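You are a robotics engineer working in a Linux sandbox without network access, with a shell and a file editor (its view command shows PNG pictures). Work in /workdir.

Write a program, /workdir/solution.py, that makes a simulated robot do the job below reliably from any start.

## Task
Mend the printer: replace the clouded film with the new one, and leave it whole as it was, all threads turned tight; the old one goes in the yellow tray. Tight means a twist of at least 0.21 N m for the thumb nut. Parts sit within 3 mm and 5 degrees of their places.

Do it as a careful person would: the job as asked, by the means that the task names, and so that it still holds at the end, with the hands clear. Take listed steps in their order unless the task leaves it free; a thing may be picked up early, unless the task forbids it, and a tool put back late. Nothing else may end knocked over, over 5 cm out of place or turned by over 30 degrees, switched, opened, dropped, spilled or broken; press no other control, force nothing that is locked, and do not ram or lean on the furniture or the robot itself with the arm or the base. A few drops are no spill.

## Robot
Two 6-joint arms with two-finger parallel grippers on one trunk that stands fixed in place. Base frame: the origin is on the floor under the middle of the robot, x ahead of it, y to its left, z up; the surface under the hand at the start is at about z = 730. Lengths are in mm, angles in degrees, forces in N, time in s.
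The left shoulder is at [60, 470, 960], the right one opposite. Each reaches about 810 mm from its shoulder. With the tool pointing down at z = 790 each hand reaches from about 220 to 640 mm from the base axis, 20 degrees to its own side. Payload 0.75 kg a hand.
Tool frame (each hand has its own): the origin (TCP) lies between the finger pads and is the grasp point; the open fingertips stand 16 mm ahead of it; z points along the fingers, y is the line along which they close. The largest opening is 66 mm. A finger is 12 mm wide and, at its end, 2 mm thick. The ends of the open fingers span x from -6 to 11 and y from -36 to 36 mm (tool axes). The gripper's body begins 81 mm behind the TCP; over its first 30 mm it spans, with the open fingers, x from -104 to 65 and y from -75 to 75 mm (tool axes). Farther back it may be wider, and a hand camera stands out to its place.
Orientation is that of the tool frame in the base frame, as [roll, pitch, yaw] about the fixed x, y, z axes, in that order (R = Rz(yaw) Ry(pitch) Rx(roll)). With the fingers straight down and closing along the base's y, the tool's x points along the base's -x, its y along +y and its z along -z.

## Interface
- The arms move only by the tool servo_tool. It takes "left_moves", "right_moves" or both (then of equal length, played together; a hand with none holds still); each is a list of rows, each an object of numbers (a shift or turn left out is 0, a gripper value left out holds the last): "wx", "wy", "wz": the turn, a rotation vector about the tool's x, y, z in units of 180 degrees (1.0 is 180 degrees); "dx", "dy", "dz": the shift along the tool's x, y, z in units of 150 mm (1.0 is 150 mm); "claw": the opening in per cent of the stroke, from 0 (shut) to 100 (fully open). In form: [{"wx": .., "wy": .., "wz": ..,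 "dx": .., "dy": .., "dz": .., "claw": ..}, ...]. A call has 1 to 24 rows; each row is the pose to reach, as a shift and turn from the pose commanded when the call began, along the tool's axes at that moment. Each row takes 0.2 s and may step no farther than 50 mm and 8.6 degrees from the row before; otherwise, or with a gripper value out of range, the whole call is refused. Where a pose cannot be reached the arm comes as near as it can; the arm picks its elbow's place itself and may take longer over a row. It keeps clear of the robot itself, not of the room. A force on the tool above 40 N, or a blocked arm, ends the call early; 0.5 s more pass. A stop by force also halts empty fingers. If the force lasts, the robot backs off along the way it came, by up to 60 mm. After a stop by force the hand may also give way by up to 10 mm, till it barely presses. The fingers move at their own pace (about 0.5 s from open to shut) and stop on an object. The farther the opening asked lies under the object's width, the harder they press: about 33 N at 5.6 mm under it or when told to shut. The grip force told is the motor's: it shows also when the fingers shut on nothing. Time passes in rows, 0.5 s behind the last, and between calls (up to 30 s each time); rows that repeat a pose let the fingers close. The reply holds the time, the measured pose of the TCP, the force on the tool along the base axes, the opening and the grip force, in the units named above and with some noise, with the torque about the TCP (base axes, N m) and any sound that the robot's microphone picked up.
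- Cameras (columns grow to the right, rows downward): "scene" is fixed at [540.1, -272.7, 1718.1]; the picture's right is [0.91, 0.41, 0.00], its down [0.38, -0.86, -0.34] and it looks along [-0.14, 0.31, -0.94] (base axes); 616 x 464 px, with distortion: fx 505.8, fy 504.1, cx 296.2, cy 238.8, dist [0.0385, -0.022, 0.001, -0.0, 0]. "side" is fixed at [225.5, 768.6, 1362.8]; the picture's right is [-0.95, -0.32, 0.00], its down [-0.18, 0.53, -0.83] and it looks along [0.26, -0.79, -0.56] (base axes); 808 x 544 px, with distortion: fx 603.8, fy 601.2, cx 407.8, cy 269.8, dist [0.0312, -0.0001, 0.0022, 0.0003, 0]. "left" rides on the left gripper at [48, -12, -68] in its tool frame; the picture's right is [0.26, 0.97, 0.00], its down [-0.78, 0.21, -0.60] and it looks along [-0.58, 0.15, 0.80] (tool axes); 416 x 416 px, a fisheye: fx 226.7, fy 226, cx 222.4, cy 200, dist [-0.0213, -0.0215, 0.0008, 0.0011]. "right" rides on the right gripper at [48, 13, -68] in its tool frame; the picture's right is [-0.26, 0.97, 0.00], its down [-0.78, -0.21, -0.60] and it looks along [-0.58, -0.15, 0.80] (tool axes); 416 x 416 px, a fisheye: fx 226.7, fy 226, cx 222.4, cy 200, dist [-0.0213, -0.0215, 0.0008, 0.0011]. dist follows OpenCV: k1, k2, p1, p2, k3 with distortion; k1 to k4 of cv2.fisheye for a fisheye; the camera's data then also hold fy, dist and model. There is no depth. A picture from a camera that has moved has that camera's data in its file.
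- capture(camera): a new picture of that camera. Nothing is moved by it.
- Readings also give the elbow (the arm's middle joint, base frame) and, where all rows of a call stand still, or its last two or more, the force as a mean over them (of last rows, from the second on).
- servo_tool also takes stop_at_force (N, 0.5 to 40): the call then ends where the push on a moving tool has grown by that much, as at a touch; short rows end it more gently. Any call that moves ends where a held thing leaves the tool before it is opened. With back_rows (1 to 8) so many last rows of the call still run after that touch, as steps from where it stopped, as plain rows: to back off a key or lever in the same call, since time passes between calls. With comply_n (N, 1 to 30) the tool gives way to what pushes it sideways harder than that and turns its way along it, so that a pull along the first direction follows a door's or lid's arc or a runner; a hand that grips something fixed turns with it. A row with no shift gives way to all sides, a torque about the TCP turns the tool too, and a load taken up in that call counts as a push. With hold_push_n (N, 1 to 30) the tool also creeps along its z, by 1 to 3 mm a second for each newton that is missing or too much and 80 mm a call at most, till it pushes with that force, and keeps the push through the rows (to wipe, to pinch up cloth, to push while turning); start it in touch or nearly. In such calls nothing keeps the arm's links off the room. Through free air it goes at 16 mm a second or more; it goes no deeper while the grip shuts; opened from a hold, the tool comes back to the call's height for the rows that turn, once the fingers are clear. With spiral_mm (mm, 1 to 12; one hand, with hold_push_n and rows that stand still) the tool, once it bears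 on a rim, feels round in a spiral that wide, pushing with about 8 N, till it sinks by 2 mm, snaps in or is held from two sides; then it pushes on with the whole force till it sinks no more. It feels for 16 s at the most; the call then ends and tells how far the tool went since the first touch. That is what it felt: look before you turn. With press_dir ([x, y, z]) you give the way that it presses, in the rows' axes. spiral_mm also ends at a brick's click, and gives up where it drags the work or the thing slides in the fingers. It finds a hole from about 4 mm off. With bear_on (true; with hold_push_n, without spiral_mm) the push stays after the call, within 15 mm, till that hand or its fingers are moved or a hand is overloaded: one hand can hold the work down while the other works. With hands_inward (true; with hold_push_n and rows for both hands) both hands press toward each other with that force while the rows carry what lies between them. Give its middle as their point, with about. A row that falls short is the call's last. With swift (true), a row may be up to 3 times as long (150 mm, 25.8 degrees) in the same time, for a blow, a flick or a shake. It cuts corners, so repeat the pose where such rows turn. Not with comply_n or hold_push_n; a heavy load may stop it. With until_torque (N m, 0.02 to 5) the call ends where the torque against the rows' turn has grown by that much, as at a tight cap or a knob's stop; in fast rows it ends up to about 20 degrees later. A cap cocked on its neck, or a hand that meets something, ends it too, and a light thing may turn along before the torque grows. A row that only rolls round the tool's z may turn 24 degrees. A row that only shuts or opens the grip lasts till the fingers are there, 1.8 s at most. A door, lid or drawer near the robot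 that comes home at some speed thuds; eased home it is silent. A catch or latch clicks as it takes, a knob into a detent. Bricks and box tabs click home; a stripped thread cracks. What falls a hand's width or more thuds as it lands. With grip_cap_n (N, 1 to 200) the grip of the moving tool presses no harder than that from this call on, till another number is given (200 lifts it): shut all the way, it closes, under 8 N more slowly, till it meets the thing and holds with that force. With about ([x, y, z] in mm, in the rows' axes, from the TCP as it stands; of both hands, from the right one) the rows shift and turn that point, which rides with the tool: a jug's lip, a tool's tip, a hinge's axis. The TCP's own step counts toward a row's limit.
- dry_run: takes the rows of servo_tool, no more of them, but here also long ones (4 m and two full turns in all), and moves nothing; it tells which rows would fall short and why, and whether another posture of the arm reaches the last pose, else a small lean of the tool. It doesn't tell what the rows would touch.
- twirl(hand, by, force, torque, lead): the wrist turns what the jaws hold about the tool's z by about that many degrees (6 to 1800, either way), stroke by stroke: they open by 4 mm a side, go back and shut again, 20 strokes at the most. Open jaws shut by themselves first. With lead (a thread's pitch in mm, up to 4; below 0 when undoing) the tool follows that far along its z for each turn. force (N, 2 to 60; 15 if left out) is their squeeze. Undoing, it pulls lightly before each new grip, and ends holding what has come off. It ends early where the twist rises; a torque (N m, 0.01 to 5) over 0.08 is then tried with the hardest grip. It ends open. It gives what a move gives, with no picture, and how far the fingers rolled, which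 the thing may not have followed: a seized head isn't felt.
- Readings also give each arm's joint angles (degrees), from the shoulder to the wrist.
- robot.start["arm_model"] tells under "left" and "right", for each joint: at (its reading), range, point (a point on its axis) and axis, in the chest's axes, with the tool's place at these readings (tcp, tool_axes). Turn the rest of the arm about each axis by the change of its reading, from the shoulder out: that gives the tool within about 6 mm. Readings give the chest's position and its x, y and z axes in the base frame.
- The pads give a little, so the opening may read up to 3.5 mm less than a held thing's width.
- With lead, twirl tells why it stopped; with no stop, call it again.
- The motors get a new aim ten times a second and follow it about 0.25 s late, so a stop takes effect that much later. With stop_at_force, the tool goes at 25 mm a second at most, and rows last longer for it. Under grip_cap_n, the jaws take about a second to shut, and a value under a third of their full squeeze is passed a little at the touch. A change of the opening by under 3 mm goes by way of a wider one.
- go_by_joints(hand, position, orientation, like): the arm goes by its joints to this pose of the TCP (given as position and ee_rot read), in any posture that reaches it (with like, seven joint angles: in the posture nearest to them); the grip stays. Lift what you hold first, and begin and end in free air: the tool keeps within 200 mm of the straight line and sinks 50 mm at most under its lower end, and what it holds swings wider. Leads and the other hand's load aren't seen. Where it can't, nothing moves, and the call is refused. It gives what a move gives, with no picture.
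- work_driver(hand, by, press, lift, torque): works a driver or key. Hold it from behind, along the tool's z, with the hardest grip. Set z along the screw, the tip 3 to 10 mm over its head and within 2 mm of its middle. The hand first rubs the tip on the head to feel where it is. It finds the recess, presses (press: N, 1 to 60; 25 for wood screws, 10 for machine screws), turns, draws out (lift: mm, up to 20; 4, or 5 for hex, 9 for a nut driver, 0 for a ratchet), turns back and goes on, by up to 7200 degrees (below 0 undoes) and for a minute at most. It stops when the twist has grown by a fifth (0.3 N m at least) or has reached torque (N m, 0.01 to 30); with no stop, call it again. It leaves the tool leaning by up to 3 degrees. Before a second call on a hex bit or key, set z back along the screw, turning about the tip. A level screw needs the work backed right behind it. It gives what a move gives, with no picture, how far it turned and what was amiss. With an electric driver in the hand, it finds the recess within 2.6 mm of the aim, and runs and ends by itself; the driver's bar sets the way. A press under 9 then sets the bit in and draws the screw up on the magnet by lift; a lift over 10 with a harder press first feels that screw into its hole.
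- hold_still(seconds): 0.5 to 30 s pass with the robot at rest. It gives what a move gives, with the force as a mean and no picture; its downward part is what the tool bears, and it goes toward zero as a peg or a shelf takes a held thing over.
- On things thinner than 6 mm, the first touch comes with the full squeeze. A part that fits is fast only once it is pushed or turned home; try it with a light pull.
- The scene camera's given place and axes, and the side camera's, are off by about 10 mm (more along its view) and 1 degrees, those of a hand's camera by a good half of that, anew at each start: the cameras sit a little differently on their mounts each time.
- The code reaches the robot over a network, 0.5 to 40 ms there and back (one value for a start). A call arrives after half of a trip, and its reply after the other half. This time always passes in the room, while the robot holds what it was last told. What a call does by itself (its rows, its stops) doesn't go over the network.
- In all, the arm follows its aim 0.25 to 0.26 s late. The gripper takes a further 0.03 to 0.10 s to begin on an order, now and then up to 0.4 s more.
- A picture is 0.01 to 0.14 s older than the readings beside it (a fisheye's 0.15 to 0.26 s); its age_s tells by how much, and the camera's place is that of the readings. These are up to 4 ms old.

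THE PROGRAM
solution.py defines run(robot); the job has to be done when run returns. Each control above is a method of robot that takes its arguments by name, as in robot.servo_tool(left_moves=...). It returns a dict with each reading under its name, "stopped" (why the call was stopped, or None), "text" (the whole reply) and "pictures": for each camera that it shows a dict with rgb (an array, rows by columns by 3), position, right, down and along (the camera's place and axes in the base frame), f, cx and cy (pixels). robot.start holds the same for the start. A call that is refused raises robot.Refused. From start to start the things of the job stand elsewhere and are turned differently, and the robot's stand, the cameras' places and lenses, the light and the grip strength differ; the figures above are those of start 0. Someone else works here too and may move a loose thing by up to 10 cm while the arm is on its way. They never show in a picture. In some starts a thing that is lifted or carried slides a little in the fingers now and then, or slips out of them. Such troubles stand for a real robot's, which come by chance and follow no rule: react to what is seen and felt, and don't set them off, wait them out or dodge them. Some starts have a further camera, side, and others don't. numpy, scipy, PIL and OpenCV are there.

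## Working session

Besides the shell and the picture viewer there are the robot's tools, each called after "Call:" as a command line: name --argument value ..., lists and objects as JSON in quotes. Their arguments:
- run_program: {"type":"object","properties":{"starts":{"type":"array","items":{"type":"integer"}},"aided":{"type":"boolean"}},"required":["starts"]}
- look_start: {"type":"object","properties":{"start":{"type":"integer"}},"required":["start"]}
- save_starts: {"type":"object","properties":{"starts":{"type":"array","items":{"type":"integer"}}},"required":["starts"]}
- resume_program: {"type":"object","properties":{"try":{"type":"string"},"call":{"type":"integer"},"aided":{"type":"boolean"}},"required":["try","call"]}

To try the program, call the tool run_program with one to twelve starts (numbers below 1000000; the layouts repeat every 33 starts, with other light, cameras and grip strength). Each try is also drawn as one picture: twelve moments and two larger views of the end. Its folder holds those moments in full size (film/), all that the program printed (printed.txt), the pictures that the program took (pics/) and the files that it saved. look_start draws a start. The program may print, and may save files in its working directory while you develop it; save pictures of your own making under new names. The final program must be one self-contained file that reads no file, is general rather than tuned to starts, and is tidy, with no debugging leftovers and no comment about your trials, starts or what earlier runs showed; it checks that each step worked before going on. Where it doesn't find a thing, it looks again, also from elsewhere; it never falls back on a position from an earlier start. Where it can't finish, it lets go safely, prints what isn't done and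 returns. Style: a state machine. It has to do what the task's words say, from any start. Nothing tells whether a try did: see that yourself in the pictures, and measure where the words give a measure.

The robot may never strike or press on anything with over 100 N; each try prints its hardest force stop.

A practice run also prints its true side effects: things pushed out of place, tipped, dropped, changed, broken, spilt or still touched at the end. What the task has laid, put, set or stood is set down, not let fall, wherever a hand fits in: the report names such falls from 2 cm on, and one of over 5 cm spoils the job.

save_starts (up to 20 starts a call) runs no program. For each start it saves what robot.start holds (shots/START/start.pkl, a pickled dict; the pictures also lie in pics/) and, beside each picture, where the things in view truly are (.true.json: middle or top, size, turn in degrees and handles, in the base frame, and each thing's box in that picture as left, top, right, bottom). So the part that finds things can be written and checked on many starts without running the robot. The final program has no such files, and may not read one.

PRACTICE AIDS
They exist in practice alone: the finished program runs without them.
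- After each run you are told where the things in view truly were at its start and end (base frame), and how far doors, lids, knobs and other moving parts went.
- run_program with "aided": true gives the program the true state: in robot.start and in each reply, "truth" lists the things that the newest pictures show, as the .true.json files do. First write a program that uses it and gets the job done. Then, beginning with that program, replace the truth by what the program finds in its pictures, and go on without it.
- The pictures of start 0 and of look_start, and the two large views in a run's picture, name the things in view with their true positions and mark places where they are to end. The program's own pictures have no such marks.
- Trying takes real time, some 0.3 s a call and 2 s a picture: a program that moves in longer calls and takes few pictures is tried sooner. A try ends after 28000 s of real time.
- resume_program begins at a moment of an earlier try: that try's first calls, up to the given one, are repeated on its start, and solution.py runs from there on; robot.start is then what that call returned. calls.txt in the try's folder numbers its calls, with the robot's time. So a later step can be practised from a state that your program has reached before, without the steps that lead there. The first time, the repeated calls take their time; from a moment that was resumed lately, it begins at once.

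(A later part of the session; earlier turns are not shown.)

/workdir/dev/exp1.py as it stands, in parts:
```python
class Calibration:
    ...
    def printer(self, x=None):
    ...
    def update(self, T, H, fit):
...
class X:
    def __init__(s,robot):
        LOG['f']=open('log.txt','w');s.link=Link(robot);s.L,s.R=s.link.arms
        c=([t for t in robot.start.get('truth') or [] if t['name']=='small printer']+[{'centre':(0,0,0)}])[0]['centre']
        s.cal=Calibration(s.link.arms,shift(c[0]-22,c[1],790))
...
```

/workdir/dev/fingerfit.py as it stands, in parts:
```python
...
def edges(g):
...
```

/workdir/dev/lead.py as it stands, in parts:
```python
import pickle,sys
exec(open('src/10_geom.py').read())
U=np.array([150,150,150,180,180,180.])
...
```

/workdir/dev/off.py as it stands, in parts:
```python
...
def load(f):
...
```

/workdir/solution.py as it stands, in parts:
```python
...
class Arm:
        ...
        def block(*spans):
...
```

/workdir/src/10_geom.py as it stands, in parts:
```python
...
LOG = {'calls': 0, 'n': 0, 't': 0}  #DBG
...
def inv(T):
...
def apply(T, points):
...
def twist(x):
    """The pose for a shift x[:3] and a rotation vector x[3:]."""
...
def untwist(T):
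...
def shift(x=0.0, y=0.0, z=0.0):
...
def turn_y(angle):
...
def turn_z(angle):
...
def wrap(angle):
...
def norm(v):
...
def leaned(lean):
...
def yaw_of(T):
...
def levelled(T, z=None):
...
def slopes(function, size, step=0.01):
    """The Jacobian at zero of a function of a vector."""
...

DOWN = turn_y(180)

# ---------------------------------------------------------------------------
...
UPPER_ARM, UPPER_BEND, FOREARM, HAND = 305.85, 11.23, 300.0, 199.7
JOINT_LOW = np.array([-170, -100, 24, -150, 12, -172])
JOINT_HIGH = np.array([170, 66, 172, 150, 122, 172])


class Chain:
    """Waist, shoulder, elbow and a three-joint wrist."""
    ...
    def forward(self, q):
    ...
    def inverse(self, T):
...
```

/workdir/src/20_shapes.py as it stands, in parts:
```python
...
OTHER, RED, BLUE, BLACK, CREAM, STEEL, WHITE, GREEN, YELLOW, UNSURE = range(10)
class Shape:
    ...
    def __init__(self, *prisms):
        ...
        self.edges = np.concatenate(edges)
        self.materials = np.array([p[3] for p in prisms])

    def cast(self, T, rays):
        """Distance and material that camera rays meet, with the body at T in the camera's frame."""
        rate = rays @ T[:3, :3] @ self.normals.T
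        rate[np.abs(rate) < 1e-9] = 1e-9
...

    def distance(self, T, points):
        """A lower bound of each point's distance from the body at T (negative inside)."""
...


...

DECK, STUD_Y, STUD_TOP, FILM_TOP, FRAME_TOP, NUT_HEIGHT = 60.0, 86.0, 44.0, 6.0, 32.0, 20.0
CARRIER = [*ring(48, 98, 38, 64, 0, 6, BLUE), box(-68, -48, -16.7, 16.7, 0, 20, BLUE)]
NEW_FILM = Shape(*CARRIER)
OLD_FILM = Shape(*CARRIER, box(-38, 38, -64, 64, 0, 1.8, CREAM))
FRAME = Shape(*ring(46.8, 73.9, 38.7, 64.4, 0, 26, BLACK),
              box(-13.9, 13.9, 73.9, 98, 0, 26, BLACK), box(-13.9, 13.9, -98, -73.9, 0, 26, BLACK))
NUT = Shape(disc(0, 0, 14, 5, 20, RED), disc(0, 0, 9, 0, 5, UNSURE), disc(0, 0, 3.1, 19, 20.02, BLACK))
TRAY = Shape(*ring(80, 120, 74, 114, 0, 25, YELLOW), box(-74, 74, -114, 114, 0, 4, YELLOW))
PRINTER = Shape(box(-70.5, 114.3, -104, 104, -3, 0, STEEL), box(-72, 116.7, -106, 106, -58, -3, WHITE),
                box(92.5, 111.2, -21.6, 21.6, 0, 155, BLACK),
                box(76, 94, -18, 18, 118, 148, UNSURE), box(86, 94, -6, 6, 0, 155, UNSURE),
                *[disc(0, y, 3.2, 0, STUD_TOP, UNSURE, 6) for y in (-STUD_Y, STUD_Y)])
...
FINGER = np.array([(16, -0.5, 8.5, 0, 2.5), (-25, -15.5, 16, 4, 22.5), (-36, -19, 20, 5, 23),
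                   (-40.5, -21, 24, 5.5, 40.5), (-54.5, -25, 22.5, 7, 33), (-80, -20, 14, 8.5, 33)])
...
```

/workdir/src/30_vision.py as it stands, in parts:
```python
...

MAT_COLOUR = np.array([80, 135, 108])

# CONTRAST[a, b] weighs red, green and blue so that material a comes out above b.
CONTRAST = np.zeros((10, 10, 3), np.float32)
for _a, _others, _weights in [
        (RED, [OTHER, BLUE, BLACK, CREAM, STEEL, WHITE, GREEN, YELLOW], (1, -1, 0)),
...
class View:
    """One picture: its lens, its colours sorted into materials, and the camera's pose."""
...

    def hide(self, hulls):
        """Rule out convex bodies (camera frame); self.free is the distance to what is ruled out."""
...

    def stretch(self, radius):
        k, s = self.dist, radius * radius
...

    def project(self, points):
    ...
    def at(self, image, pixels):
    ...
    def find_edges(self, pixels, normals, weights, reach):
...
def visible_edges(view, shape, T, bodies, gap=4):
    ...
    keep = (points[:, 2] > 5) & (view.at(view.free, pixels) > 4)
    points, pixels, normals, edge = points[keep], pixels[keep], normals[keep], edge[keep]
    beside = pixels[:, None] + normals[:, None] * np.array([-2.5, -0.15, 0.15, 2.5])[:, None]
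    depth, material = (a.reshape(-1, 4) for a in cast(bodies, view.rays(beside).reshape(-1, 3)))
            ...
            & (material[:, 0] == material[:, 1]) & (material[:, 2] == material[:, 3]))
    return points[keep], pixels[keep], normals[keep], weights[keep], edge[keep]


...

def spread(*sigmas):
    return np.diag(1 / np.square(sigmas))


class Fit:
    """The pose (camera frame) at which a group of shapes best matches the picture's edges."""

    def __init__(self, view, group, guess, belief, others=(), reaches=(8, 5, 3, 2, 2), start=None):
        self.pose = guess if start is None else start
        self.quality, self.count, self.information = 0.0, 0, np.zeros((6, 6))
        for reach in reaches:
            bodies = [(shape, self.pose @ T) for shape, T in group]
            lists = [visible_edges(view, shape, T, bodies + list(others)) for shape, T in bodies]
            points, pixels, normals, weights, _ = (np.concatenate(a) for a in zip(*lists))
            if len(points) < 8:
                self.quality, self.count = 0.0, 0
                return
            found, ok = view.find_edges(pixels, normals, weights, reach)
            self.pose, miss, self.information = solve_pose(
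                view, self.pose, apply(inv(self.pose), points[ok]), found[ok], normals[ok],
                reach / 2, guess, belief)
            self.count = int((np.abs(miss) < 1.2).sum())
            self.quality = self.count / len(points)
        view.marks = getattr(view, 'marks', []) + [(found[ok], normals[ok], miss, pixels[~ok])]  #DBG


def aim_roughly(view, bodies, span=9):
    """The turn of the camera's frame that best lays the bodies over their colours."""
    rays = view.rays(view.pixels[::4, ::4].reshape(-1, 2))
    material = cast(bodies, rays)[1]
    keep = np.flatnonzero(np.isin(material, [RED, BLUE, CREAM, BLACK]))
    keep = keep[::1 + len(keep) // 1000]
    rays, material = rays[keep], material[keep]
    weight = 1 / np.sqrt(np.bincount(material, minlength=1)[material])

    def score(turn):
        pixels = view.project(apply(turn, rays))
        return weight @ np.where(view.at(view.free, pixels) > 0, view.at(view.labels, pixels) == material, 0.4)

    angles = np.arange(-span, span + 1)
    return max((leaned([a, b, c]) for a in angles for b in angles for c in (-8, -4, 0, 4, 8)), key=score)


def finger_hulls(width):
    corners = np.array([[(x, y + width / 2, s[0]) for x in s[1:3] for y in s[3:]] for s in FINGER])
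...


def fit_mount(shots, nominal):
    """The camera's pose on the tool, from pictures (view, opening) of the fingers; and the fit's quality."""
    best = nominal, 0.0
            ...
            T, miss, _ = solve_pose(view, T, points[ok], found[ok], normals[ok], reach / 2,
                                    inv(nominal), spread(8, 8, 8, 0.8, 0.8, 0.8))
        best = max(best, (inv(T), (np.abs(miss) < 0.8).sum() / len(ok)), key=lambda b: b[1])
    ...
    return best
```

View /workdir/tmp/m.png

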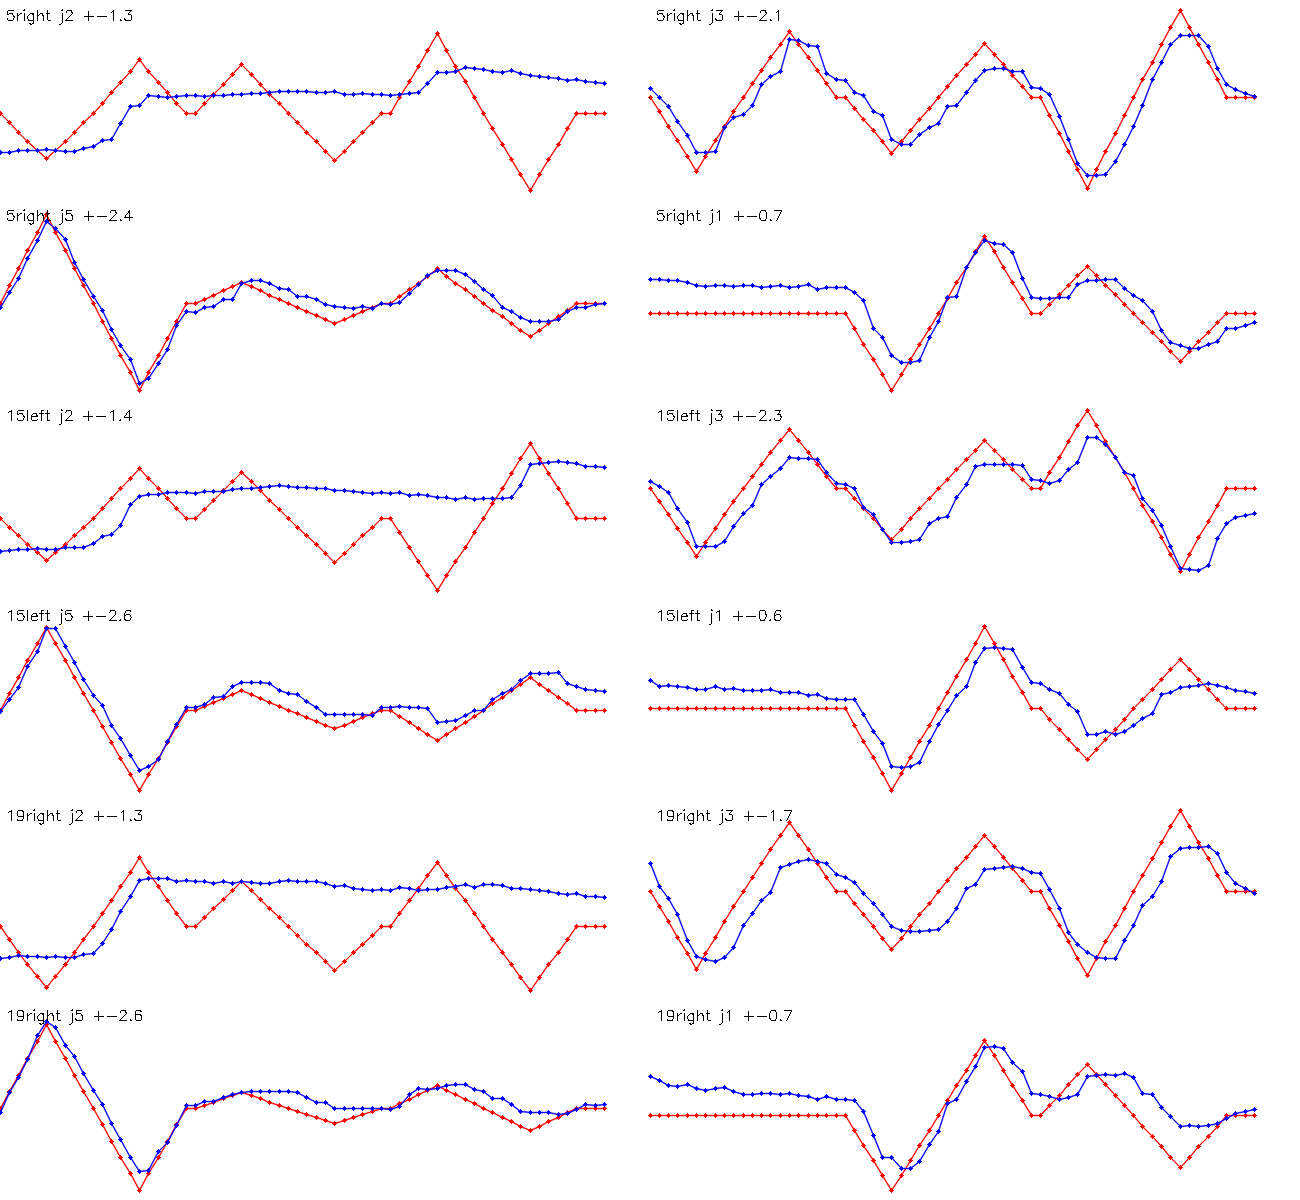

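```bash
cd /workdir && mkdir -p old && cp -r src old/src_a && cat > src/40_arm.py <<'EOF'
# ---------------------------------------------------------------------------
# Moving an arm
# ---------------------------------------------------------------------------

FULL_OPEN = 66.0
# For each joint, in degrees: how far its command must lie below or above its reading before friction
# lets it move, how much that scatters, and the least step that is worth asking for.
FRICTION_BAND = np.array([[-0.16, -1.55, -0.38, -0.18, -0.26, -0.20],
                          [0.13, 0.55, 0.38, 0.18, 0.18, 0.20]])
STICKINESS = np.array([0.07, 0.16, 0.22, 0.08, 0.09, 0.1])
LEAST_STEP = np.array([0.04, 0.1, 0.05, 0.03, 0.03, 0.05])


class Trouble(Exception):
    """A step did not work."""


def eased(count):
    """Shares of a way, for about so many rows, starting and ending slowly."""
    count = int(np.ceil(max(count, 0.1)))
    paces = np.r_[1.0] if count == 1 else np.r_[0.5, np.ones(count - 1), 0.5, 0.15]
    return np.cumsum(paces) / paces.sum()


class Arm:
    """One arm. Poses are true ones: the readings corrected by what the hand's camera has shown."""

    def __init__(self, link, name):
        self.link, self.name = link, name
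        model = link.reading["arm_model"][name]
        self.chain = Chain(np.add(link.reading["chest position"], model["point"][1]), np.sign(model["axis"][0][2]))
        self.side = 1 if name == "left" else -1
        self.error = np.zeros(6)
        self.mount = None
        self.read()
        self.band = FRICTION_BAND.copy()
        self.doubt = np.array([np.eye(2) * s ** 2 + 0.1 for s in STICKINESS])
        self.command = self.q + self.band.mean(0)

    def get(self, key):
        return self.link.reading[f"{self.name}_{key}"]

    def read(self):
        """Join the joint readings with the finer reading of the tool's position."""
        q = np.delete(np.array(self.get("joint angles"), float), 2)
        J = slopes(lambda d: self.chain.forward(q + d)[:3, 3], 6)
        miss = self.get("position") - self.chain.forward(q)[:3, 3]
        self.q = q + J.T @ np.linalg.solve(J @ J.T + 6 * np.eye(3), miss)
        self.width = self.get("gripper_width")

    @property
    def pose(self):
        return self.pose_at(self.q)

    def pose_at(self, q):
        return self.chain.forward(q + self.error)

    def joints_for(self, T):
        return wrap(self.chain.inverse(T) - self.error)

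    def send(self, commands, width):
        """Play joint commands as rows of servo_tool, after setting the opening if one is given."""
        steps, swift = [self.command] * (width is not None), False
        for last, q in zip([self.command] + commands, commands):
            x = untwist(inv(self.chain.forward(last)) @ self.chain.forward(q))
            size = max(norm(x[:3]) / 48, norm(x[3:]) / 8.3)
            swift = swift or size > 1
            steps += list(np.linspace(last, q, int(size / 3) + 2)[1:])
        for i in range(0, len(steps), 24):
            origin, rows = inv(self.chain.forward(self.command)), []
            for self.command in steps[i:i + 24]:
                x = untwist(origin @ self.chain.forward(self.command)) / (150, 150, 150, 180, 180, 180)
                rows.append(dict(zip(("dx", "dy", "dz", "wx", "wy", "wz"), x.round(7).tolist())))
            if width is not None and i == 0:
                rows[0]["claw"] = float(np.clip(100 * width / FULL_OPEN, 0, 100))
            stopped = self.link.call("servo_tool", swift=bool(swift), **{self.name + "_moves": rows})["stopped"]
            if stopped:
                self.command = self.q.copy()
                self.doubt += 0.1
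                raise Trouble(stopped)

    def drive(self, path, rest=0, free=True, width=None):
        """Go through joint angles, leading each joint by its friction; in free air, learn that lead."""
        commands, first, last, way = [], self.q, self.q, np.zeros(6)
        for q in path:
            if joint_margin(q) < -3:
                trace('beyond reach', q, self.chain.forward(q)[:3, 3])  #DBG
                raise Trouble(f"a pose lies beyond the {self.name} arm's reach")
            moves = (np.abs(q - last) > LEAST_STEP) | ((q - last) * way > 0)
            way, last = np.where(moves, np.sign(q - last), way), np.where(moves, q, last)
            commands.append(last + self.band.mean(0) + way * (self.band[1] - self.band[0]) / 2)
        self.send(commands + commands[-1:] * rest, width)
        self.doubt += 0.02 ** 2 * np.eye(2) + (0.02 + min(0.004 * norm(last - first), 0.15)) ** 2
        LOG.setdefault('moves', []).append((LOG['calls'], self.name, free, first, last, self.q, way, self.band.copy(), len(path), rest))  #DBG
        if free:
            self.learn_friction(way, last - self.q)

    def learn_friction(self, way, short):
        """A Kalman step on the edges of each joint's band; a shift of both is the command's drift."""
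        for j in np.flatnonzero(way):
            edge, P = int(way[j] > 0), self.doubt[j]
            gain = P[edge] / (P[edge, edge] + STICKINESS[j] ** 2)
            self.band[:, j] += gain * np.clip(short[j], -1, 1)
            self.doubt[j] = P - np.outer(gain, P[edge])
        drift = self.band.mean(0) - FRICTION_BAND.mean(0)
        self.band, self.command = self.band - drift, self.command - drift

    def move(self, T, pace=15.0, **options):
        """Go straight to a pose close by, at so many mm a row."""
        start = self.pose
        x = untwist(inv(start) @ T)
        shares = eased(max(norm(x[:3]) / pace, norm(x[3:]) / 6))
        self.drive([self.joints_for(start @ twist(x * f)) for f in shares], **options)

    def rise(self, height, **options):
        self.move(shift(z=height) @ self.pose, **options)

    def settle(self, T, side=0.6, height=1.5, point=(0, 0, 0)):
        """Creep up on a pose in free air; the wrist, which sticks least, makes the last small steps."""
        def miss(q):
            A = self.pose_at(q)
            return np.r_[apply(A, point) - apply(T, point), untwist(A @ inv(T))[3:]] / allowed

        allowed = np.array([side, side, height, 0.8, 0.8, 0.7 * side])
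        for _ in range(5):
            left = miss(self.q)
            if np.abs(left).max() < 1:
                break
            J = slopes(lambda d: miss(self.q + np.r_[0, 0, 0, d]), 3)
            change = -np.linalg.lstsq(J, left, rcond=None)[0]
            if np.abs(left + J @ change).max() < 0.9:
                self.drive([self.q + np.r_[0, 0, 0, change]])
            else:
                self.move(T)
        trace('   settled', _, miss(self.q) * allowed)  #DBG

    def set_opening(self, width, rest=0):
        self.send([self.command] * rest, width)

    def relax(self):
        """Stop pressing on whatever the hand touches."""
        self.drive([self.q], free=False)

    def hulls(self):
        """Convex bodies (base frame) that cover the hand and the arm."""
        joint = block(*[(-45, 45)] * 3)
        bones = [apply(self.pose, (0, 0, -HAND)), self.get("elbow"), self.chain.shoulder]
        return ([apply(self.pose, h) for h in finger_hulls(self.width) + HAND_BLOCKS]
                + [np.r_[joint + a, joint + b] for a, b in zip(bones, bones[1:])])


class Link:
    """The robot, its latest readings and its two arms."""

    def __init__(self, robot):
        self.robot, self.reading = robot, dict(robot.start)
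        self.arms = [Arm(self, "left"), Arm(self, "right")]
        self.fixed_cameras = {name: None for name in robot.start["pictures"] if name not in ("left", "right")}

    def call(self, control, **arguments):
        try:
            reply = getattr(self.robot, control)(**arguments)
        except self.robot.Refused as refusal:
            raise Trouble(f"{control} was refused: {refusal}") from None
        LOG['calls'] += 1; LOG['t'] = reply.get('time', LOG['t'])  #DBG
        if reply.get('truth'): LOG['truth'] = reply['truth']  #DBG
        extra = [l for l in reply['text'].split('\n') if not l.startswith(('left_', 'right_', 'time', 'chest', 'taken')) and 'joints allow' not in l]  #DBG
        if extra: trace('  reply', control, extra)  #DBG
        if "time" in reply:
            self.reading.update(reply)
            for arm in self.arms:
                arm.read()
        return reply

    def capture(self, camera):
        """A view with the robot itself ruled out."""
        picture = self.call("capture", camera=camera)["pictures"][camera]
        view = View(picture)
        view.n = LOG['calls']; view.picture = picture; view.camera = camera  #DBG
        if self.fixed_cameras.get(camera) is not None:
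            view.pose = self.fixed_cameras[camera]
        hulls = []
        for arm in self.arms:
            if arm.name != camera:
                hulls += arm.hulls()
            elif arm.mount is not None:
                view.pose = arm.pose @ arm.mount
                hulls += [apply(arm.pose, h) for h in finger_hulls(arm.width)]
        view.hide(hulls)
        return view


EOF
python3 - <<'EOF'
s=open('src/10_geom.py').read()
s=s.replace("""JOINT_HIGH = np.array([170, 66, 172, 150, 122, 172])
""","""JOINT_HIGH = np.array([170, 66, 172, 150, 122, 171])


def joint_margin(q):
    return min((q - JOINT_LOW).min(), (JOINT_HIGH - q).min())
""").replace("12, -172]","12, -171]")
s=s.replace('''DOWN = turn_y(180)
''','''def block(xs, ys, zs):
    return np.array([(x, y, z) for x in xs for y in ys for z in zs], float)


DOWN = turn_y(180)
''')
open('src/10_geom.py','w').write(s)

s=open('src/20_shapes.py').read()
s=s.replace('''        self.materials = np.array([p[3] for p in prisms])
''','''        self.materials = np.array([p[3] for p in prisms])
        self.hulls = [np.concatenate([np.c_[p[0], np.full(len(p[0]), z)] for z in p[1:3]]) for p in prisms]
        self.points = dotted(self.edges, 12)
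        self.low, self.high = self.points.min(0), self.points.max(0)
''')
a=s.index('    def distance');b=s.index('def box')
s=s[:a]+'''    def distance(self, T, points, most=30.0):
        """A lower bound of the points' distance from the body at T (negative inside), up to most."""
        points = apply(inv(T), points)
        points = points[((points > self.low - most) & (points < self.high + most)).all(1)]
        if not len(points):
            return most
        return np.maximum.reduceat(points @ self.normals.T - self.offsets, self.first, 1).min()


def dotted(edges, gap):
    """Points along edges, at most gap apart."""
    points = np.concatenate([np.linspace(a, b, int(norm(b - a) / gap) + 2) for a, b in edges])
    return np.unique(points.round(1), axis=0)


'''+s[b:]
s=s.replace("60.0, 86.0, 44.0","60.0, 86.0, 42.0")
s+='''# The rest of the hand: the fingers' rail, the camera, the housing opposite to it and the wrist.
HAND_BLOCKS = [block((-30, 35), (-75, 75), (-125, -79)), block((30, 68), (-28, 28), (-100, -58)),
               block((-102, -30), (-21, 21), (-135, -96)), block((-112, -100), (-21, 21), (-135, -108)),
               block((-32, 32), (-36, 36), (-230, -125))]


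def finger_hulls(width):
    corners = np.array([[(x, y + width / 2, s[0]) for x in s[1:3] for y in s[3:]] for s in FINGER])
    return [corners[i:i + 2].reshape(-1, 3) * (1, side, 1) for side in (-1, 1) for i in range(len(FINGER) - 1)]


@lru_cache
def hand_points(width):
    """Points on the edges of the hand, for keeping it clear of things."""
    pairs = [(i, i | bit) for i in range(8) for bit in (1, 2, 4) if not i & bit]
    return dotted([(h[i], h[j]) for h in finger_hulls(width) + HAND_BLOCKS for i, j in pairs], 12)


'''
open('src/20_shapes.py','w').write(s)
s=open('src/10_geom.py').read()
s="from functools import lru_cache\n\n"+s
open('src/10_geom.py','w').write(s)

s=open('src/30_vision.py').read()
a=s.index('def finger_hulls');b=s.index('def fit_mount')
s=s[:a]+s[b:]
a=s.index('    def hide');b=s.index('    def stretch')
s=s[:a]+'''    def covered(self, hulls):
        """The pixels that convex bodies (base frame) cover."""
        mask = np.zeros(self.labels.shape, np.uint8)
        mix = np.linspace(0, 1, 6)[:, None, None, None]
        for hull in hulls:
            corners = apply(inv(self.pose), hull)
            points = (corners[:, None] * mix + corners[None] * (1 - mix)).reshape(-1, 3)
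            points = points[points[:, 2] > (0.05 if self.fisheye else 0.6) * norm(points)]
            if len(points):
                cv2.fillConvexPoly(mask, cv2.convexHull(np.round(self.project(points)).astype(np.int32)), 1)
        return mask > 0

    def hide(self, hulls):
        """Rule out convex bodies; self.free is each pixel's distance to what is ruled out."""
        seen = np.zeros(self.labels.shape, np.uint8)
        seen[2:-2, 2:-2] = 1
        if self.fisheye:
            seen[norm(self.pixels - self.centre) > 1.025 * self.focal[0]] = 0
        seen[self.covered(hulls)] = 0
        self.free = cv2.distanceTransform(seen, cv2.DIST_L2, 3)

    def from_above(self, height, hidden=False):
        """The materials that the picture shows on a level plane, cell by cell of the grid."""
        pixels = self.project(apply(inv(self.pose), np.dstack([GRID, np.full(GRID.shape[:2], height)])))
        return self.at(np.where((self.free == 0) | hidden, UNSURE, self.labels), pixels)

'''+s[b:]
s=s.replace('''MAT_COLOUR = np.array([80, 135, 108])
''','''MAT_COLOUR = np.array([80, 135, 108])
TELLING = (RED, BLUE, BLACK, CREAM, YELLOW)
CELL = 3.0
GRID = np.stack(np.meshgrid(np.arange(150, 780, CELL), np.arange(-660, 660, CELL), indexing="ij"), -1)
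''')
a=s.index('def spread');b=s.index('class Fit')
s=s[:a]+'''def spread(sigmas, frame=np.eye(4)):
    """The information on a body's pose that may shift and turn by sigmas in a frame fixed to it."""
    J = slopes(lambda d: untwist(inv(frame) @ twist(d) @ frame), 6) / np.array(sigmas)[:, None]
    return J.T @ J


'''+s[b:]
s=s.replace("spread(8, 8, 8, 0.8, 0.8, 0.8)","spread((8, 8, 8, 0.8, 0.8, 0.8))")
a=s.index('class Fit');b=s.index('def aim_roughly')
s=s[:a]+'''class Fit:
    """The pose (base frame) at which a group of shapes best matches the picture's edges."""

    def __init__(self, view, group, guess, belief, others, reach=6, start=None):
        camera = inv(view.pose)
        others = [(shape, camera @ T) for shape, T in others]
        T = camera @ (guess if start is None else start)
        self.pose, self.quality, self.count, self.expected = guess, 0.0, 0, 0
        for reach in [r for r in (20, 14, 9, 6, 4, 3, 2, 2) if r <= reach]:
            bodies = [(shape, T @ place) for shape, place in group]
            lists = [visible_edges(view, *body, bodies + others) for body in bodies]
            points, pixels, normals, weights = (np.concatenate(a) for a in zip(*lists))
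            if len(points) < 8:
                return
            found, ok = view.find_edges(pixels, normals, weights, reach)
            T, miss, self.information = solve_pose(view, T, apply(inv(T), points[ok]), found[ok], normals[ok],
                                                   reach / 2, camera @ guess, belief)
        self.pose, self.count, self.expected = view.pose @ T, int((np.abs(miss) < 1.2).sum()), len(points)
        self.quality = self.count / self.expected


def agreement(view, bodies, others, material):
    """Of the pixels where bodies should show a material, the share that does."""
    camera = inv(view.pose)
    pixels = view.pixels[view.covered([apply(T, h) for shape, T in bodies for h in shape.hulls]) & (view.free > 0)]
    pixels = pixels[::1 + len(pixels) // 1500]
    if not len(pixels):
        return 0.0
    own, other = (cast([(shape, camera @ T) for shape, T in group], view.rays(pixels)) for group in (bodies, others))
    pixels = pixels[(own[1] == material) & (own[0] < other[0] + 3)]
    return (view.at(view.labels, pixels) == material).sum() / (len(pixels) + 5)


def propose(view, group, floor, period, hidden=False, count=3):
    """Level poses on a floor at which a group of shapes covers its own colours, the best first."""
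    line = np.arange(-42, 43) * CELL
    cells = block(line, line, [-1e5])
    depth, material = cast([(shape, shift(z=-1e5) @ T) for shape, T in group], cells / 1e5)
    layers = []
    for m in set(material) & set(TELLING):
        inside = (material == m).reshape(len(line), -1).astype(np.float32)
        around = cv2.dilate(inside, np.ones((7, 7))) - inside
        seen = view.from_above(floor + (1e5 - depth[material == m]).mean() - 3, hidden)
        layers.append((np.float32((seen == m) + 0.15 * (seen == UNSURE)), inside / inside.sum() - around / around.sum()))
    yaws = np.arange(0, period, 6 if period > 30 else 30)
    scores = np.array([sum(cv2.filter2D(seen, -1, cv2.warpAffine(kernel, cv2.getRotationMatrix2D((42, 42), float(yaw), 1),
                                                                 kernel.shape), borderType=cv2.BORDER_CONSTANT)
                           for seen, kernel in layers) for yaw in yaws]) / len(layers)
    for _ in range(count):
        k, i, j = np.unravel_index(scores.argmax(), scores.shape)
        if scores[k, i, j] < 0.2:
            return
        LOG['score'] = scores[k, i, j]  #DBG
        yield shift(*GRID[i, j], floor) @ turn_z(yaws[k])
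        apart = np.abs((yaws - yaws[k] + period / 2) % period - period / 2)
        scores[apart < 45, max(i - 8, 0):i + 9, max(j - 8, 0):j + 9] = 0


'''+s[b:]
s=s.replace("points, pixels, normals, edge = points[keep], pixels[keep], normals[keep], edge[keep]","points, pixels, normals = points[keep], pixels[keep], normals[keep]").replace("weights[keep], edge[keep]","weights[keep]")
s=s.replace("    beside = pixels[:, None]","    if not len(points):\n        return points, pixels, normals, np.zeros((0, 3))\n    beside = pixels[:, None]")
s=s.replace('''    """The turn of the camera's frame that best lays the bodies over their colours."""
    rays = view.rays(view.pixels[::4, ::4].reshape(-1, 2))
    material = cast(bodies, rays)[1]
    keep = np.flatnonzero(np.isin(material, [RED, BLUE, CREAM, BLACK]))''','''    """The turn about the camera (base frame) that best lays the bodies over their colours."""
    rays = view.rays(view.pixels[::4, ::4].reshape(-1, 2))
    material = cast([(shape, inv(view.pose) @ T) for shape, T in bodies], rays)[1]
    keep = np.flatnonzero(np.isin(material, TELLING))''')
s=s.replace("    return max((leaned([a, b, c]) for a in angles for b in angles for c in (-8, -4, 0, 4, 8)), key=score)","    best = max((leaned([a, b, c]) for a in angles for b in angles for c in (-8, -4, 0, 4, 8)), key=score)\n    return view.pose @ best @ inv(view.pose)")
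s+="\n"
open('src/30_vision.py','w').write(s)
EOF
cat > src/50_world.py <<'EOF'
# ---------------------------------------------------------------------------
# Where things are
# ---------------------------------------------------------------------------

TABLE = 730.0
PAD = np.array([3.0, 0.0, 13.5])


class Printer:
    """A Kalman filter on the printer's place (x, y, z, yaw) and on each joint's offset and play."""
    OFFSET = np.array([1.3, 0.8, 0.8, 3.5, 1.5, 4.5])
    PLAY = np.array([0.12, 0.08, 0.08, 0.2, 0.2, 0.15])

    def __init__(self, arms, T):
        self.arms = arms
        self.x = np.r_[T[:3, 3], yaw_of(T), np.zeros(24)]
        self.P = np.diag(np.square(np.r_[30, 30, 4, 6, np.tile(np.r_[self.OFFSET, self.PLAY], 2)]))

    @property
    def pose(self):
        return shift(*self.x[:3]) @ turn_z(self.x[3])

    def error(self, arm, x):
        return x[4:].reshape(2, 2, 6)[self.arms.index(arm)].sum(0)

    def may_have_slid(self, distance):
        self.P[[0, 1, 3], [0, 1, 3]] += np.square([distance, distance, 0.3 * distance])

    def may_have_played(self, arm):
        play = 10 + 12 * self.arms.index(arm) + np.arange(6)
        keep = np.ones(len(self.x))
        keep[play] = 0.5
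        self.x *= keep
        self.P *= np.outer(keep, keep)
        self.P[play, play] += 0.75 * self.PLAY ** 2
        arm.error = self.error(arm, self.x)

    def observe(self, arm, view, group, others, start=None):
        """Match the printer to a hand camera's picture, and learn from it if it matches."""
        def seen(x):
            return inv(arm.chain.forward(arm.q + self.error(arm, x)) @ arm.mount) @ shift(*x[:3]) @ turn_z(x[3])

        expected = inv(seen(self.x))
        H = slopes(lambda d: untwist(expected @ seen(self.x + d)), len(self.x))
        belief = np.linalg.inv(4 * H @ self.P @ H.T + np.diag([1, 1, 1, 0.1, 0.1, 0.1]))
        fit = Fit(view, group, self.pose, belief, others, 6 if start is None else 14, start)
        miss = untwist(inv(self.pose) @ fit.pose)
        trace('  look', arm.name, 'q %.2f' % fit.quality, fit.count, miss)  #DBG
        if fit.quality > 0.55 and fit.count > 30:
            noise = np.linalg.inv(fit.information / 8 + 1e-4 * np.eye(6)) + np.diag([0.02] * 3 + [0.002] * 3)
            if miss @ np.linalg.solve(H @ self.P @ H.T + noise, miss) > 16:
                trace('  printer slid?')  #DBG
                self.may_have_slid(3)
            gain = self.P @ H.T @ np.linalg.inv(H @ self.P @ H.T + noise)
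            self.x += gain @ miss
            self.P -= gain @ H @ self.P
            self.P = (self.P + self.P.T) / 2
            for each in self.arms:
                each.error = self.error(each, self.x)
            view.pose = arm.pose @ arm.mount
            return True
        return False


class Thing:
    """A loose part. Its pose is kept relative to its parent: the printer, an arm, or None for the room."""

    def __init__(self, name, shape, period, seat=None, grips=()):
        self.name, self.shape, self.period, self.seat, self.grips = name, shape, period, seat, grips
        self.colour = shape.materials[0]
        self.parent = self.local = None

    @property
    def pose(self):
        return self.local if self.parent is None else self.parent.pose @ self.local

    def put(self, T, parent=None):
        self.parent, self.local = parent, T if parent is None else inv(parent.pose) @ T


class World:
    """What the cameras have shown of the printer, its parts, the tray and the free mat."""

    def __init__(self, link):
        self.link, self.printer = link, None
        self.nuts = [Thing(f"{name} thumb nut", NUT, 30, shift(0, y, FRAME_TOP), NUT_GRIPS)
                     for name, y in (("left", STUD_Y), ("right", -STUD_Y))]
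        self.frame = Thing("frame", FRAME, 180, shift(z=FILM_TOP), FRAME_GRIPS)
        self.old_film = Thing("clouded film", OLD_FILM, 360, shift(), FILM_GRIPS)
        self.new_film = Thing("new film", NEW_FILM, 360, shift(), FILM_GRIPS)
        self.tray = Thing("tray", TRAY, 180)
        self.things = [*self.nuts, self.frame, self.old_film, self.new_film, self.tray]
        self.mat = np.zeros(GRID.shape[:2], bool)

    @property
    def table(self):
        return self.printer.pose[2, 3] - DECK

    def bodies(self, *without):
        known = [(t.shape, t.pose) for t in self.things if t.local is not None and t not in without]
        return known + [(PRINTER, self.printer.pose)] * (self.printer not in without)

    def held_by(self, arm):
        return next((t for t in self.things if t.parent is arm), None)

    def find_printer(self, view):
        """Look for the whole printer, as it stands at the start."""
        parts = [*self.nuts, self.frame, self.old_film]
        group = [(t.shape, t.seat) for t in parts]
        whole = group + [(PRINTER, shift())]
        fits = [Fit(view, whole, T @ turn_z(yaw), spread((20, 20, 10, 2, 2, 10)), [], 14 if view.fisheye else 4)
                for T in propose(view, group, TABLE + DECK, 180, count=2) for yaw in (0, 180)]
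        trace('  find printer', view.camera, [(round(f.quality, 2), f.count, f.pose[:3, 3], round(yaw_of(f.pose))) for f in fits])  #DBG
        fits = [f for f in fits if f.quality > 0.5]
        if fits:
            self.printer = Printer(self.link.arms, levelled(max(fits, key=lambda f: f.count).pose, TABLE + DECK))
            for part in parts:
                part.parent, part.local = self.printer, part.seat
        return bool(fits)

    def printer_group(self):
        """The printer with the parts that sit on it, and all the other bodies."""
        parts = [t for t in self.things if t.parent is self.printer and t.local is t.seat]
        return [(PRINTER, shift())] + [(t.shape, t.seat) for t in parts], self.bodies(self.printer, *parts)

    def look(self, arm, at_printer=False, first=False):
        """A picture from a hand. Where the printer shows in it, it corrects the hand's and the printer's pose."""
        self.printer.may_have_played(arm)
        self.printer.may_have_slid(0.2)
        view = self.link.capture(arm.name)
        group, others = self.printer_group()
        P = self.printer.pose
        start = aim_roughly(view, [(shape, P @ T) for shape, T in group]) @ P if first else None
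        found = self.printer.observe(arm, view, group, others, start)
        snap(self, view)  #DBG
        if at_printer and not found:
            self.printer.may_have_slid(30)
            starts = [P] + [T @ turn_z(180 * (abs(wrap(yaw_of(T) - yaw_of(P))) > 90))
                            for T in propose(view, group, P[2, 3], 360)]
            if not any(self.printer.observe(arm, view, group, others, T) for T in starts):
                raise Trouble("the printer is not where it was")
        return view

    def measure(self, view, thing, sigmas, starts=(np.eye(4),), frame=np.eye(4)):
        """Match a thing close to where it is thought to be; sigmas and starts are given in a frame fixed to it."""
        guess, belief, best = thing.pose, spread(sigmas, frame), None
        for start in starts:
            fit = Fit(view, [(thing.shape, shift())], guess, belief, self.bodies(thing), 14,
                      guess @ frame @ start @ inv(frame))
            best = fit if best is None or fit.count * fit.quality > best.count * best.quality else best
            if best.quality > 0.85:
                break
        trace('  measure', thing.name, 'q %.2f' % best.quality, best.count, untwist(inv(guess) @ best.pose), versus(self, thing, best.pose))  #DBG
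        if best.quality < 0.6 or best.count < 20 or not self.looks_like(view, thing, best.pose):
            return False
        thing.put(best.pose, thing.parent)
        return True

    def measure_held(self, view, thing):
        """Match a held thing, which may have slid or swung between the pads."""
        starts = [shift(z=z) @ turn_y(angle) for angle in (0, 8, -8, 18, -18, 30, -30) for z in (0, 7)]
        return self.measure(view, thing, (4, 1, 4, 1.5, 6, 1.5), starts, inv(thing.local) @ shift(*PAD))

    def looks_like(self, view, thing, T):
        others = self.bodies(thing)
        if thing.colour == BLUE and (agreement(view, [(OLD_FILM, T)], others, CREAM) > 0.4) != (thing is self.old_film):
            return False
        return agreement(view, [(thing.shape, T)], others, thing.colour) > 0.45

    def search(self, view, thing):
        """Look for a thing in the whole picture."""
        others, group = self.bodies(thing), [(thing.shape, shift())]
        alike = view.covered([apply(T, h) for shape, T in others
                              for h, m in zip(shape.hulls, shape.materials) if m == thing.colour])
        poses = list(propose(view, group, self.table, thing.period, alike))
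        if view.fisheye:
            fits = [Fit(view, group, T, spread((10, 10, 3, 2, 2, 10)), others, 14) for T in poses]
            poses = [f.pose for f in sorted(fits, key=lambda f: -f.count * f.quality) if f.quality > 0.6]
        for T in poses:
            if self.looks_like(view, thing, T):
                trace('  search', view.camera, thing.name, T[:3, 3], round(yaw_of(T)), versus(self, thing, T))  #DBG
                thing.put(T)
                return True
        trace('  search', view.camera, thing.name, 'NOT FOUND', len(poses))  #DBG
        return False

    def fixed_views(self):
        """Pictures from the fixed cameras, whose poses are set by the printer; they also renew the free mat."""
        views = []
        for camera, known in self.link.fixed_cameras.items():
            view = self.link.capture(camera)
            if known is None:
                P = self.printer.pose
                group, others = self.printer_group()
                belief = spread((8, 8, 15, 1, 1, 1), inv(P) @ view.pose)
                fits = [Fit(view, group, P, belief, others, 4, shift(*(T - P)[:3, 3]) @ P)
                        for T in propose(view, group[1:] or group, P[2, 3], 180, count=1)]
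                if fits and fits[0].quality > 0.5 and norm((fits[0].pose - P)[:3, 3]) < 80:
                    view.pose = self.link.fixed_cameras[camera] = P @ inv(fits[0].pose) @ view.pose
                trace('  camera', camera, [(f.quality, f.count, untwist(inv(P) @ f.pose)) for f in fits])  #DBG
            snap(self, view)  #DBG
            views.append(view)
        seen = np.array([view.from_above(self.table) for view in views])
        self.mat = (seen == GREEN).any(0) | self.mat & (seen == UNSURE).any(0)
        return views


EOF
cat > src/45_grips.py <<'EOF'
# ---------------------------------------------------------------------------
# Grips
# ---------------------------------------------------------------------------


class Grip:
    """A pinch across a width at (x, y) of a thing, with the fingertips down to a height, leaning about the pads."""

    def __init__(self, x, y, height, yaw, lean, width, cost=0.0, pad=3.0):
        tip = 2.5 * np.cos(np.radians(lean)) + 4.5 * abs(np.sin(np.radians(lean)))
        self.tool = shift(x, y, height + tip) @ turn_z(yaw) @ turn_y(-lean) @ DOWN @ shift(-pad, 0, -13.5)
        self.yaw, self.lean, self.width = yaw, lean, width
        self.cost = cost + (lean / 15) ** 2


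def nut_grip(yaw, lean):
    """Held upright, a nut lies on the wrist's axis, so that one joint alone turns it."""
    return Grip(0, 0, 7.5, yaw, lean, 27, pad=2.5 if lean else 0.0)


LEANS = (0, 10, -10, 20, -20, 30, -30, 40, -40, 50)
NUT_GRIPS = [nut_grip(yaw, lean) for yaw in range(15, 360, 30) for lean in LEANS]
FRAME_GRIPS = [Grip(x, 0, 17, yaw, lean, 8) for x in (-42.8, 42.8) for yaw in (-90, 90) for lean in LEANS]
FILM_GRIPS = [Grip(-58, 0, 9, yaw, lean, width, cost) for lean in LEANS
              for yaw, width, cost in ((-90, 20, 0), (90, 20, 0), (0, 33.4, 5), (180, 33.4, 5))]


EOF
cat > src/05_dbg.py <<'EOF'
EOF
cat > src/90_dbg.py <<'EOF'
def snap(world, view):  #DBG
    if LOG.get('f'): pickle.dump(dict(pic=view.picture, cam=view.camera, pose=view.pose, free=np.packbits(view.free > 0), state=LOG.get('state'), printer=world.printer.pose, things={t.name: t.pose for t in world.things}, arms={a.name: (a.q, a.error, a.mount, a.width) for a in world.link.arms}, truth=LOG.get('truth')), open(f'snap{view.n:04d}.pkl', 'wb'))  #DBG
def versus(world, thing, T):  #DBG
    name = {'frame': 'vat frame', 'tray': 'yellow tray'}.get(thing.name, 'thumb nut' if 'nut' in thing.name else thing.name)  #DBG
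    c = apply(T, (thing.shape.low + thing.shape.high) / 2)  #DBG
    ts = [t for t in LOG.get('truth') or [] if t['name'] == name and 'centre' in t]  #DBG
    if not ts: return ''  #DBG
    t = min(ts, key=lambda t: norm(c - t['centre']))  #DBG
    return 'err %s %.0f tilt %s' % (np.round(c - t['centre'], 1), (yaw_of(T) - 90 - t['yaw'] + thing.period / 2) % thing.period - thing.period / 2, t['tilt'])  #DBG
EOF
rm src/05_dbg.py
cat > tmp/t.py <<'EOF'
exec(open('/workdir/dev/off.py').read())
import json
class Fake:
    Refused=KeyError
    def __init__(s,i): s.i=i;s.start=pickle.load(open(f'/workdir/shots/{i}/start.pkl','rb'))
    def capture(s,camera): return dict(text='',stopped=None,pictures=s.start['pictures'],truth=json.load(open(f'/workdir/shots/{s.i}/pics/000_{camera}.true.json'))['things'])
for i in range(33):
    t0=time.time();r=Fake(i);link=Link(r);w=World(link);out=[]
    trace=lambda *a: out.append(a)
    ok=[w.find_printer(link.capture(c)) and (w.printer.pose[:2,3].round(),round(yaw_of(w.printer.pose)),max(x[0] for x in out[-1][2])) for c in link.fixed_cameras]
    c=[t for t in LOG['truth'] if t['name']=='small printer'][0]['centre']
    print(i,[o and (o[0]-(c[0]-22,c[1]),o[1],o[2]) for o in ok],end=' ')
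    if not w.printer: print();continue
    w.printer.x[:4]=(c[0]-22,c[1],790,0);out.clear()
    for v in w.fixed_views():
        for t in (w.new_film,w.tray): w.search(v,t)
    print([[round(x[0],2) for x in o[2]] if o[0]=='  camera' else str(o[-1]).replace('err ','').replace(' tilt 0','') for o in out],'%.1fs'%(time.time()-t0))
EOF
export OMP_NUM_THREADS=1 OPENBLAS_NUM_THREADS=1; python3 tmp/t.py | sed 's/array//g;s/  */ /g'
```

```text
0 [(([-16., 10.]), 0, 0.97), (([ 8., -9.]), 0, 0.9)] ["['']", [0.98], "['']", [0.88], '[-2. 0. 0.] -2', '[-3. 6. 0.5] -90', '[-2. 3. 0.] -2', '[ 6. -18. 0.5] -90'] 4.8s
1 [(([-6., -7.]), 0, 0.96), (([10., 0.]), 0, 0.91)] ["['']", [0.96], "['']", [0.92], '[-1.4 -0.3 0. ] 1', '[3. 1. 0.5] -90', '[-1.4 -0.3 0. ] 1', '[ -6. -23. 0.5] -90'] 4.6s
2 [(([ 15., -16.]), -1, 0.8), (([ 7., -7.]), 1, 0.91)] ["['']", [0.83], "['']", [0.91], '[0.1 0.9 0. ] -3', '[-1. 5. 0.5] -90', '[ 3.1 -5.1 0. ] -3', '[ 8. -28. 0.5] -90'] 4.7s
3 [(([-26., -12.]), 1, 0.97), (([19., 5.]), 0, 0.94)] ["['']", [0.97], "['']", [0.94], '[-1.1 -0.5 0. ] -2', '[2. 3. 0.5] -90', '[-1.1 -0.5 0. ] -2', '[-55. 6. 0.5] 6'] 4.7s
4 [(([ 8., -5.]), 0, 0.97), (([0., 6.]), 0, 0.98)] ["['']", [0.97], "['']", [0.98], '[0.1 0.5 0. ] 1', '[-3. 4. 0.5] -90', '[ 0.1 -2.5 0. ] 1', '[ 6. -8. 0.5] -90'] 4.6s
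5 [(([35., 11.]), 0, 0.98), (([ 4., -7.]), 0, 0.85)] ["['']", [0.98], "['']", [0.85], '[-1.5 -0.9 0. ] 2', '[-7. -8. 0.5] 84', '[-1.5 -0.9 0. ] 2', '[ 2. -2. 0.5] -90'] 4.4s
6 [(([ 5., -24.]), -1, 0.98), (([11., 1.]), 0, 0.9)] ["['']", [0.97], "['']", [0.9], '[-2.1 1.1 0. ] -3', '[ 8. 10. 0.5] 84', '[ 0.9 -1.9 0. ] -3', '[32. 31. 0.5] -12'] 4.8s
7 [(([22., 0.]), 1, 0.96), (([-1., 2.]), 0, 0.96)] ["['']", [0.96], "['']", [0.96], '[-1.1 0.2 0. ] -3', '[-3. 2. 0.5] -90', '[ 3.1 16.8 0. ] 177', '[-48. 35. 0.5] 6'] 5.0s
8 [(([-27., -26.]), 0, 0.94), (([-9., 3.]), 0, 0.95)] ["['']", [0.95], "['']", [0.95], '0', '[0. 1. 0.5] -90', '[-2.5 -4.1 0. ] -1', '[ 3. -2. 0.5] -90'] 4.7s
9 [(([ 2., -14.]), 0, 0.89), (([-13., 5.]), 0, 0.95)] ["['']", [0.9], "['']", [0.95], '[ 0.9 -0.5 0. ] 2', '[-1. 5. 0.5] -90', '[-2.1 -0.5 0. ] 2', '[20. 23. 0.5] -90'] 4.8s
10 [(([ -3., -19.]), 0, 0.91), (([ 2., -10.]), 0, 0.85)] ["['']", [0.91], "['']", [0.85], '[ 1. -1.7 0. ] 1', '0', '[-2. -1.7 0. ] 1', '3'] 5.0s
11 [(([8., 1.]), 2, 0.89), (([-5., -1.]), 0, 0.91)] ["['']", [0.88], "['']", [0.91], '[1. 0.3 0. ] 0', '[-3. 4. 0.5] -90', '[-2. 0.3 0. ] 0', '[3. 1. 0.5] -90'] 5.2s
12 [(([-5., 2.]), 0, 1.0), (([-2., 2.]), 0, 0.99)] ["['']", [1.0], "['']", [0.99], '0', '0', '[0. 1. 0.] -3', '[ 6. -12. 0.5] -90'] 5.3s
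13 [(([5., 3.]), -1, 0.98), (([ -2., -16.]), 0, 0.96)] ["['']", [0.98], "['']", [0.96], '[-1.2 -2.1 0. ] -1', '[ 57. -32. 0.5] 6', '[ 1.8 -2.1 0. ] -1', '[6. 4. 0.5] -90'] 5.4s
14 [(([-1., 8.]), 0, 0.96), (([-11., 9.]), 0, 0.95)] ["['']", [0.96], "['']", [0.95], '0', '[6. 0. 0.5] -90', '[-0.9 -1. 0. ] -3', '[ 6. 30. 0.5] -90'] 5.5s
15 [(([-15., 10.]), -1, 0.88), (([3., 3.]), 0, 0.98)] ["['']", [0.89], "['']", [0.98], '0', '[-1. 0. 0.5] -90', '0', '[14. 21. 0.5] -90'] 5.3s
16 [(([-15., 18.]), 0, 0.83), (([15., 4.]), 1, 0.92)] ["['']", [0.82], "['']", [0.92], '[-0.5 1.9 0. ] -2', '[0. 2. 0.5] -90', '[-0.5 -1.1 0. ] -2', '[ 3. -1. 0.5] -90'] 5.0s
17 [(([ 15., -15.]), 1, 0.86), (([-1., -7.]), 0, 0.97)] ["['']", [0.87], "['']", [0.97], '[-1. -1.9 0. ] -2', '[-1. 1. 0.5] -90', '[2. 1.1 0. ] -2', '[ 5. -2. 0.5] -90'] 4.9s
18 [(([0., 9.]), 0, 0.94), False] ["['']", [0.94], "['']", [], '[-1.1 2.1 0. ] 2', '0', '[ 4.9 -6.9 0. ] 2', '0'] 4.7s
19 [(([12., 9.]), 0, 1.0), (([-1., 1.]), 0, 0.99)] ["['']", [1.0], "['']", [0.98], '[0.1 0.2 0. ] 1', '[-49. 36. 0.5] 6', '[0.1 0.2 0. ] 1', '[ 8. 24. 0.5] -90'] 5.2s
20 [(([20., 5.]), 0, 0.89), (([0., 3.]), 0, 0.94)] ["['']", [0.89], "['']", [0.94], '[ 2. -0.9 0. ] 3', '[ 63. -33. 0.5] 6', '0', '[ 3. -24. 0.5] -90'] 5.0s
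21 [(([9., 3.]), 0, 0.84), (([-4., -6.]), 0, 0.99)] ["['']", [0.86], "['']", [0.99], '[-2. 0.3 0. ] 1', '[-3. 1. 0.5] -90', '[1. 0.3 0. ] 1', '[ 6. -5. 0.5] -90'] 4.7s
22 [(([3., 0.]), 0, 0.98), (([-4., -4.]), 0, 0.94)] ["['']", [0.98], "['']", [0.94], '[-1.2 -0.9 0. ] -2', '[-52. 35. 0.5] 6', '[-17.8 -5.1 0. ] 178', '[-4. -1. 0.5] -90'] 5.1s
23 [(([-6., -5.]), 0, 0.97), (([-4., -7.]), 0, 0.99)] ["['']", [0.97], "['']", [0.98], '0', '[2. 3. 0.5] -90', '[ 0.6 -1.3 0. ] -2', '[53. -9. 0.5] -36'] 3.6s
24 [(([ 1., -13.]), 1, 0.9), (([12., 0.]), 1, 0.95)] ["['']", [0.9], "['']", [0.95], '[18.1 6.1 0. ] 179', '[ -8. -16. 0.5] 78', '[-0.1 -2.1 0. ] -1', '[ 4. -13. 0.5] -90'] 3.9s
25 [(([10., 8.]), 0, 0.91), (([-12., 18.]), 0, 0.94)] ["['']", [0.91], "['']", [0.94], '0', '[-4. -2. 0.5] -84', '[ 0.9 -2.2 0. ] -3', '[-7. 19. 0.5] -90'] 3.7s
26 [(([ 9., 27.]), 0, 0.95), (([ 6., -5.]), 0, 0.93)] ["['']", [0.94], "['']", [0.93], '[-10.9 -14.1 0. ] 178', '0', '[ 0.9 -0.9 0. ] -2', '[ 3. 23. 0.5] -90'] 3.6s
27 [(([-24., 3.]), 0, 0.92), (([0., 2.]), 0, 0.97)] ["['']", [0.91], "['']", [0.97], '[ 1. -0.1 0. ] 2', '[-5. 5. 0.5] -90', '[ 1. -0.1 0. ] 2', '[ 4. -13. 0.5] -90'] 4.3s
28 [(([-3., -7.]), 0, 0.96), (([1., 0.]), 0, 0.95)] ["['']", [0.96], "['']", [0.95], '0', '[ 2. -10. 0.5] -84', '[-0.9 -1.2 0. ] -2', '[ 8. -19. 0.5] -90'] 4.6s
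29 [(([3., 9.]), 1, 0.93), (([-6., 10.]), 0, 0.91)] ["['']", [0.93], "['']", [0.9], '[ 0.1 -0. 0. ] -2', '[-3. 2. 0.5] -90', '[ 0.1 -3. 0. ] -2', '[ 3. -1. 0.5] -90'] 3.7s
30 [(([-1., 27.]), 0, 0.96), False] ["['']", [0.97], "['']", [], '[ 0.1 -0.9 0. ] 0', '[-4. 5. 0.5] -90', '0', '[ 23. -13. 0.5] -90'] 4.4s
31 [(([7., 4.]), 0, 0.95), False] ["['']", [0.96], "['']", [0.31], '[1.1 1.2 0. ] 2', '[-4. -8. 0.5] 84', '[ 7.1 -4.8 0. ] 2', '[-61. 13. 0.5] 24'] 4.8s
32 [(([-14., 0.]), 0, 0.95), (([3., 0.]), 0, 0.93)] ["['']", [0.91], "['']", [0.94], '[ 1.9 -2.5 0. ] 1', '[-3. 2. 0.5] -90', '[-1.1 3.5 0. ] 1', '[ 3. -1. 0.5] -90'] 4.9s
```

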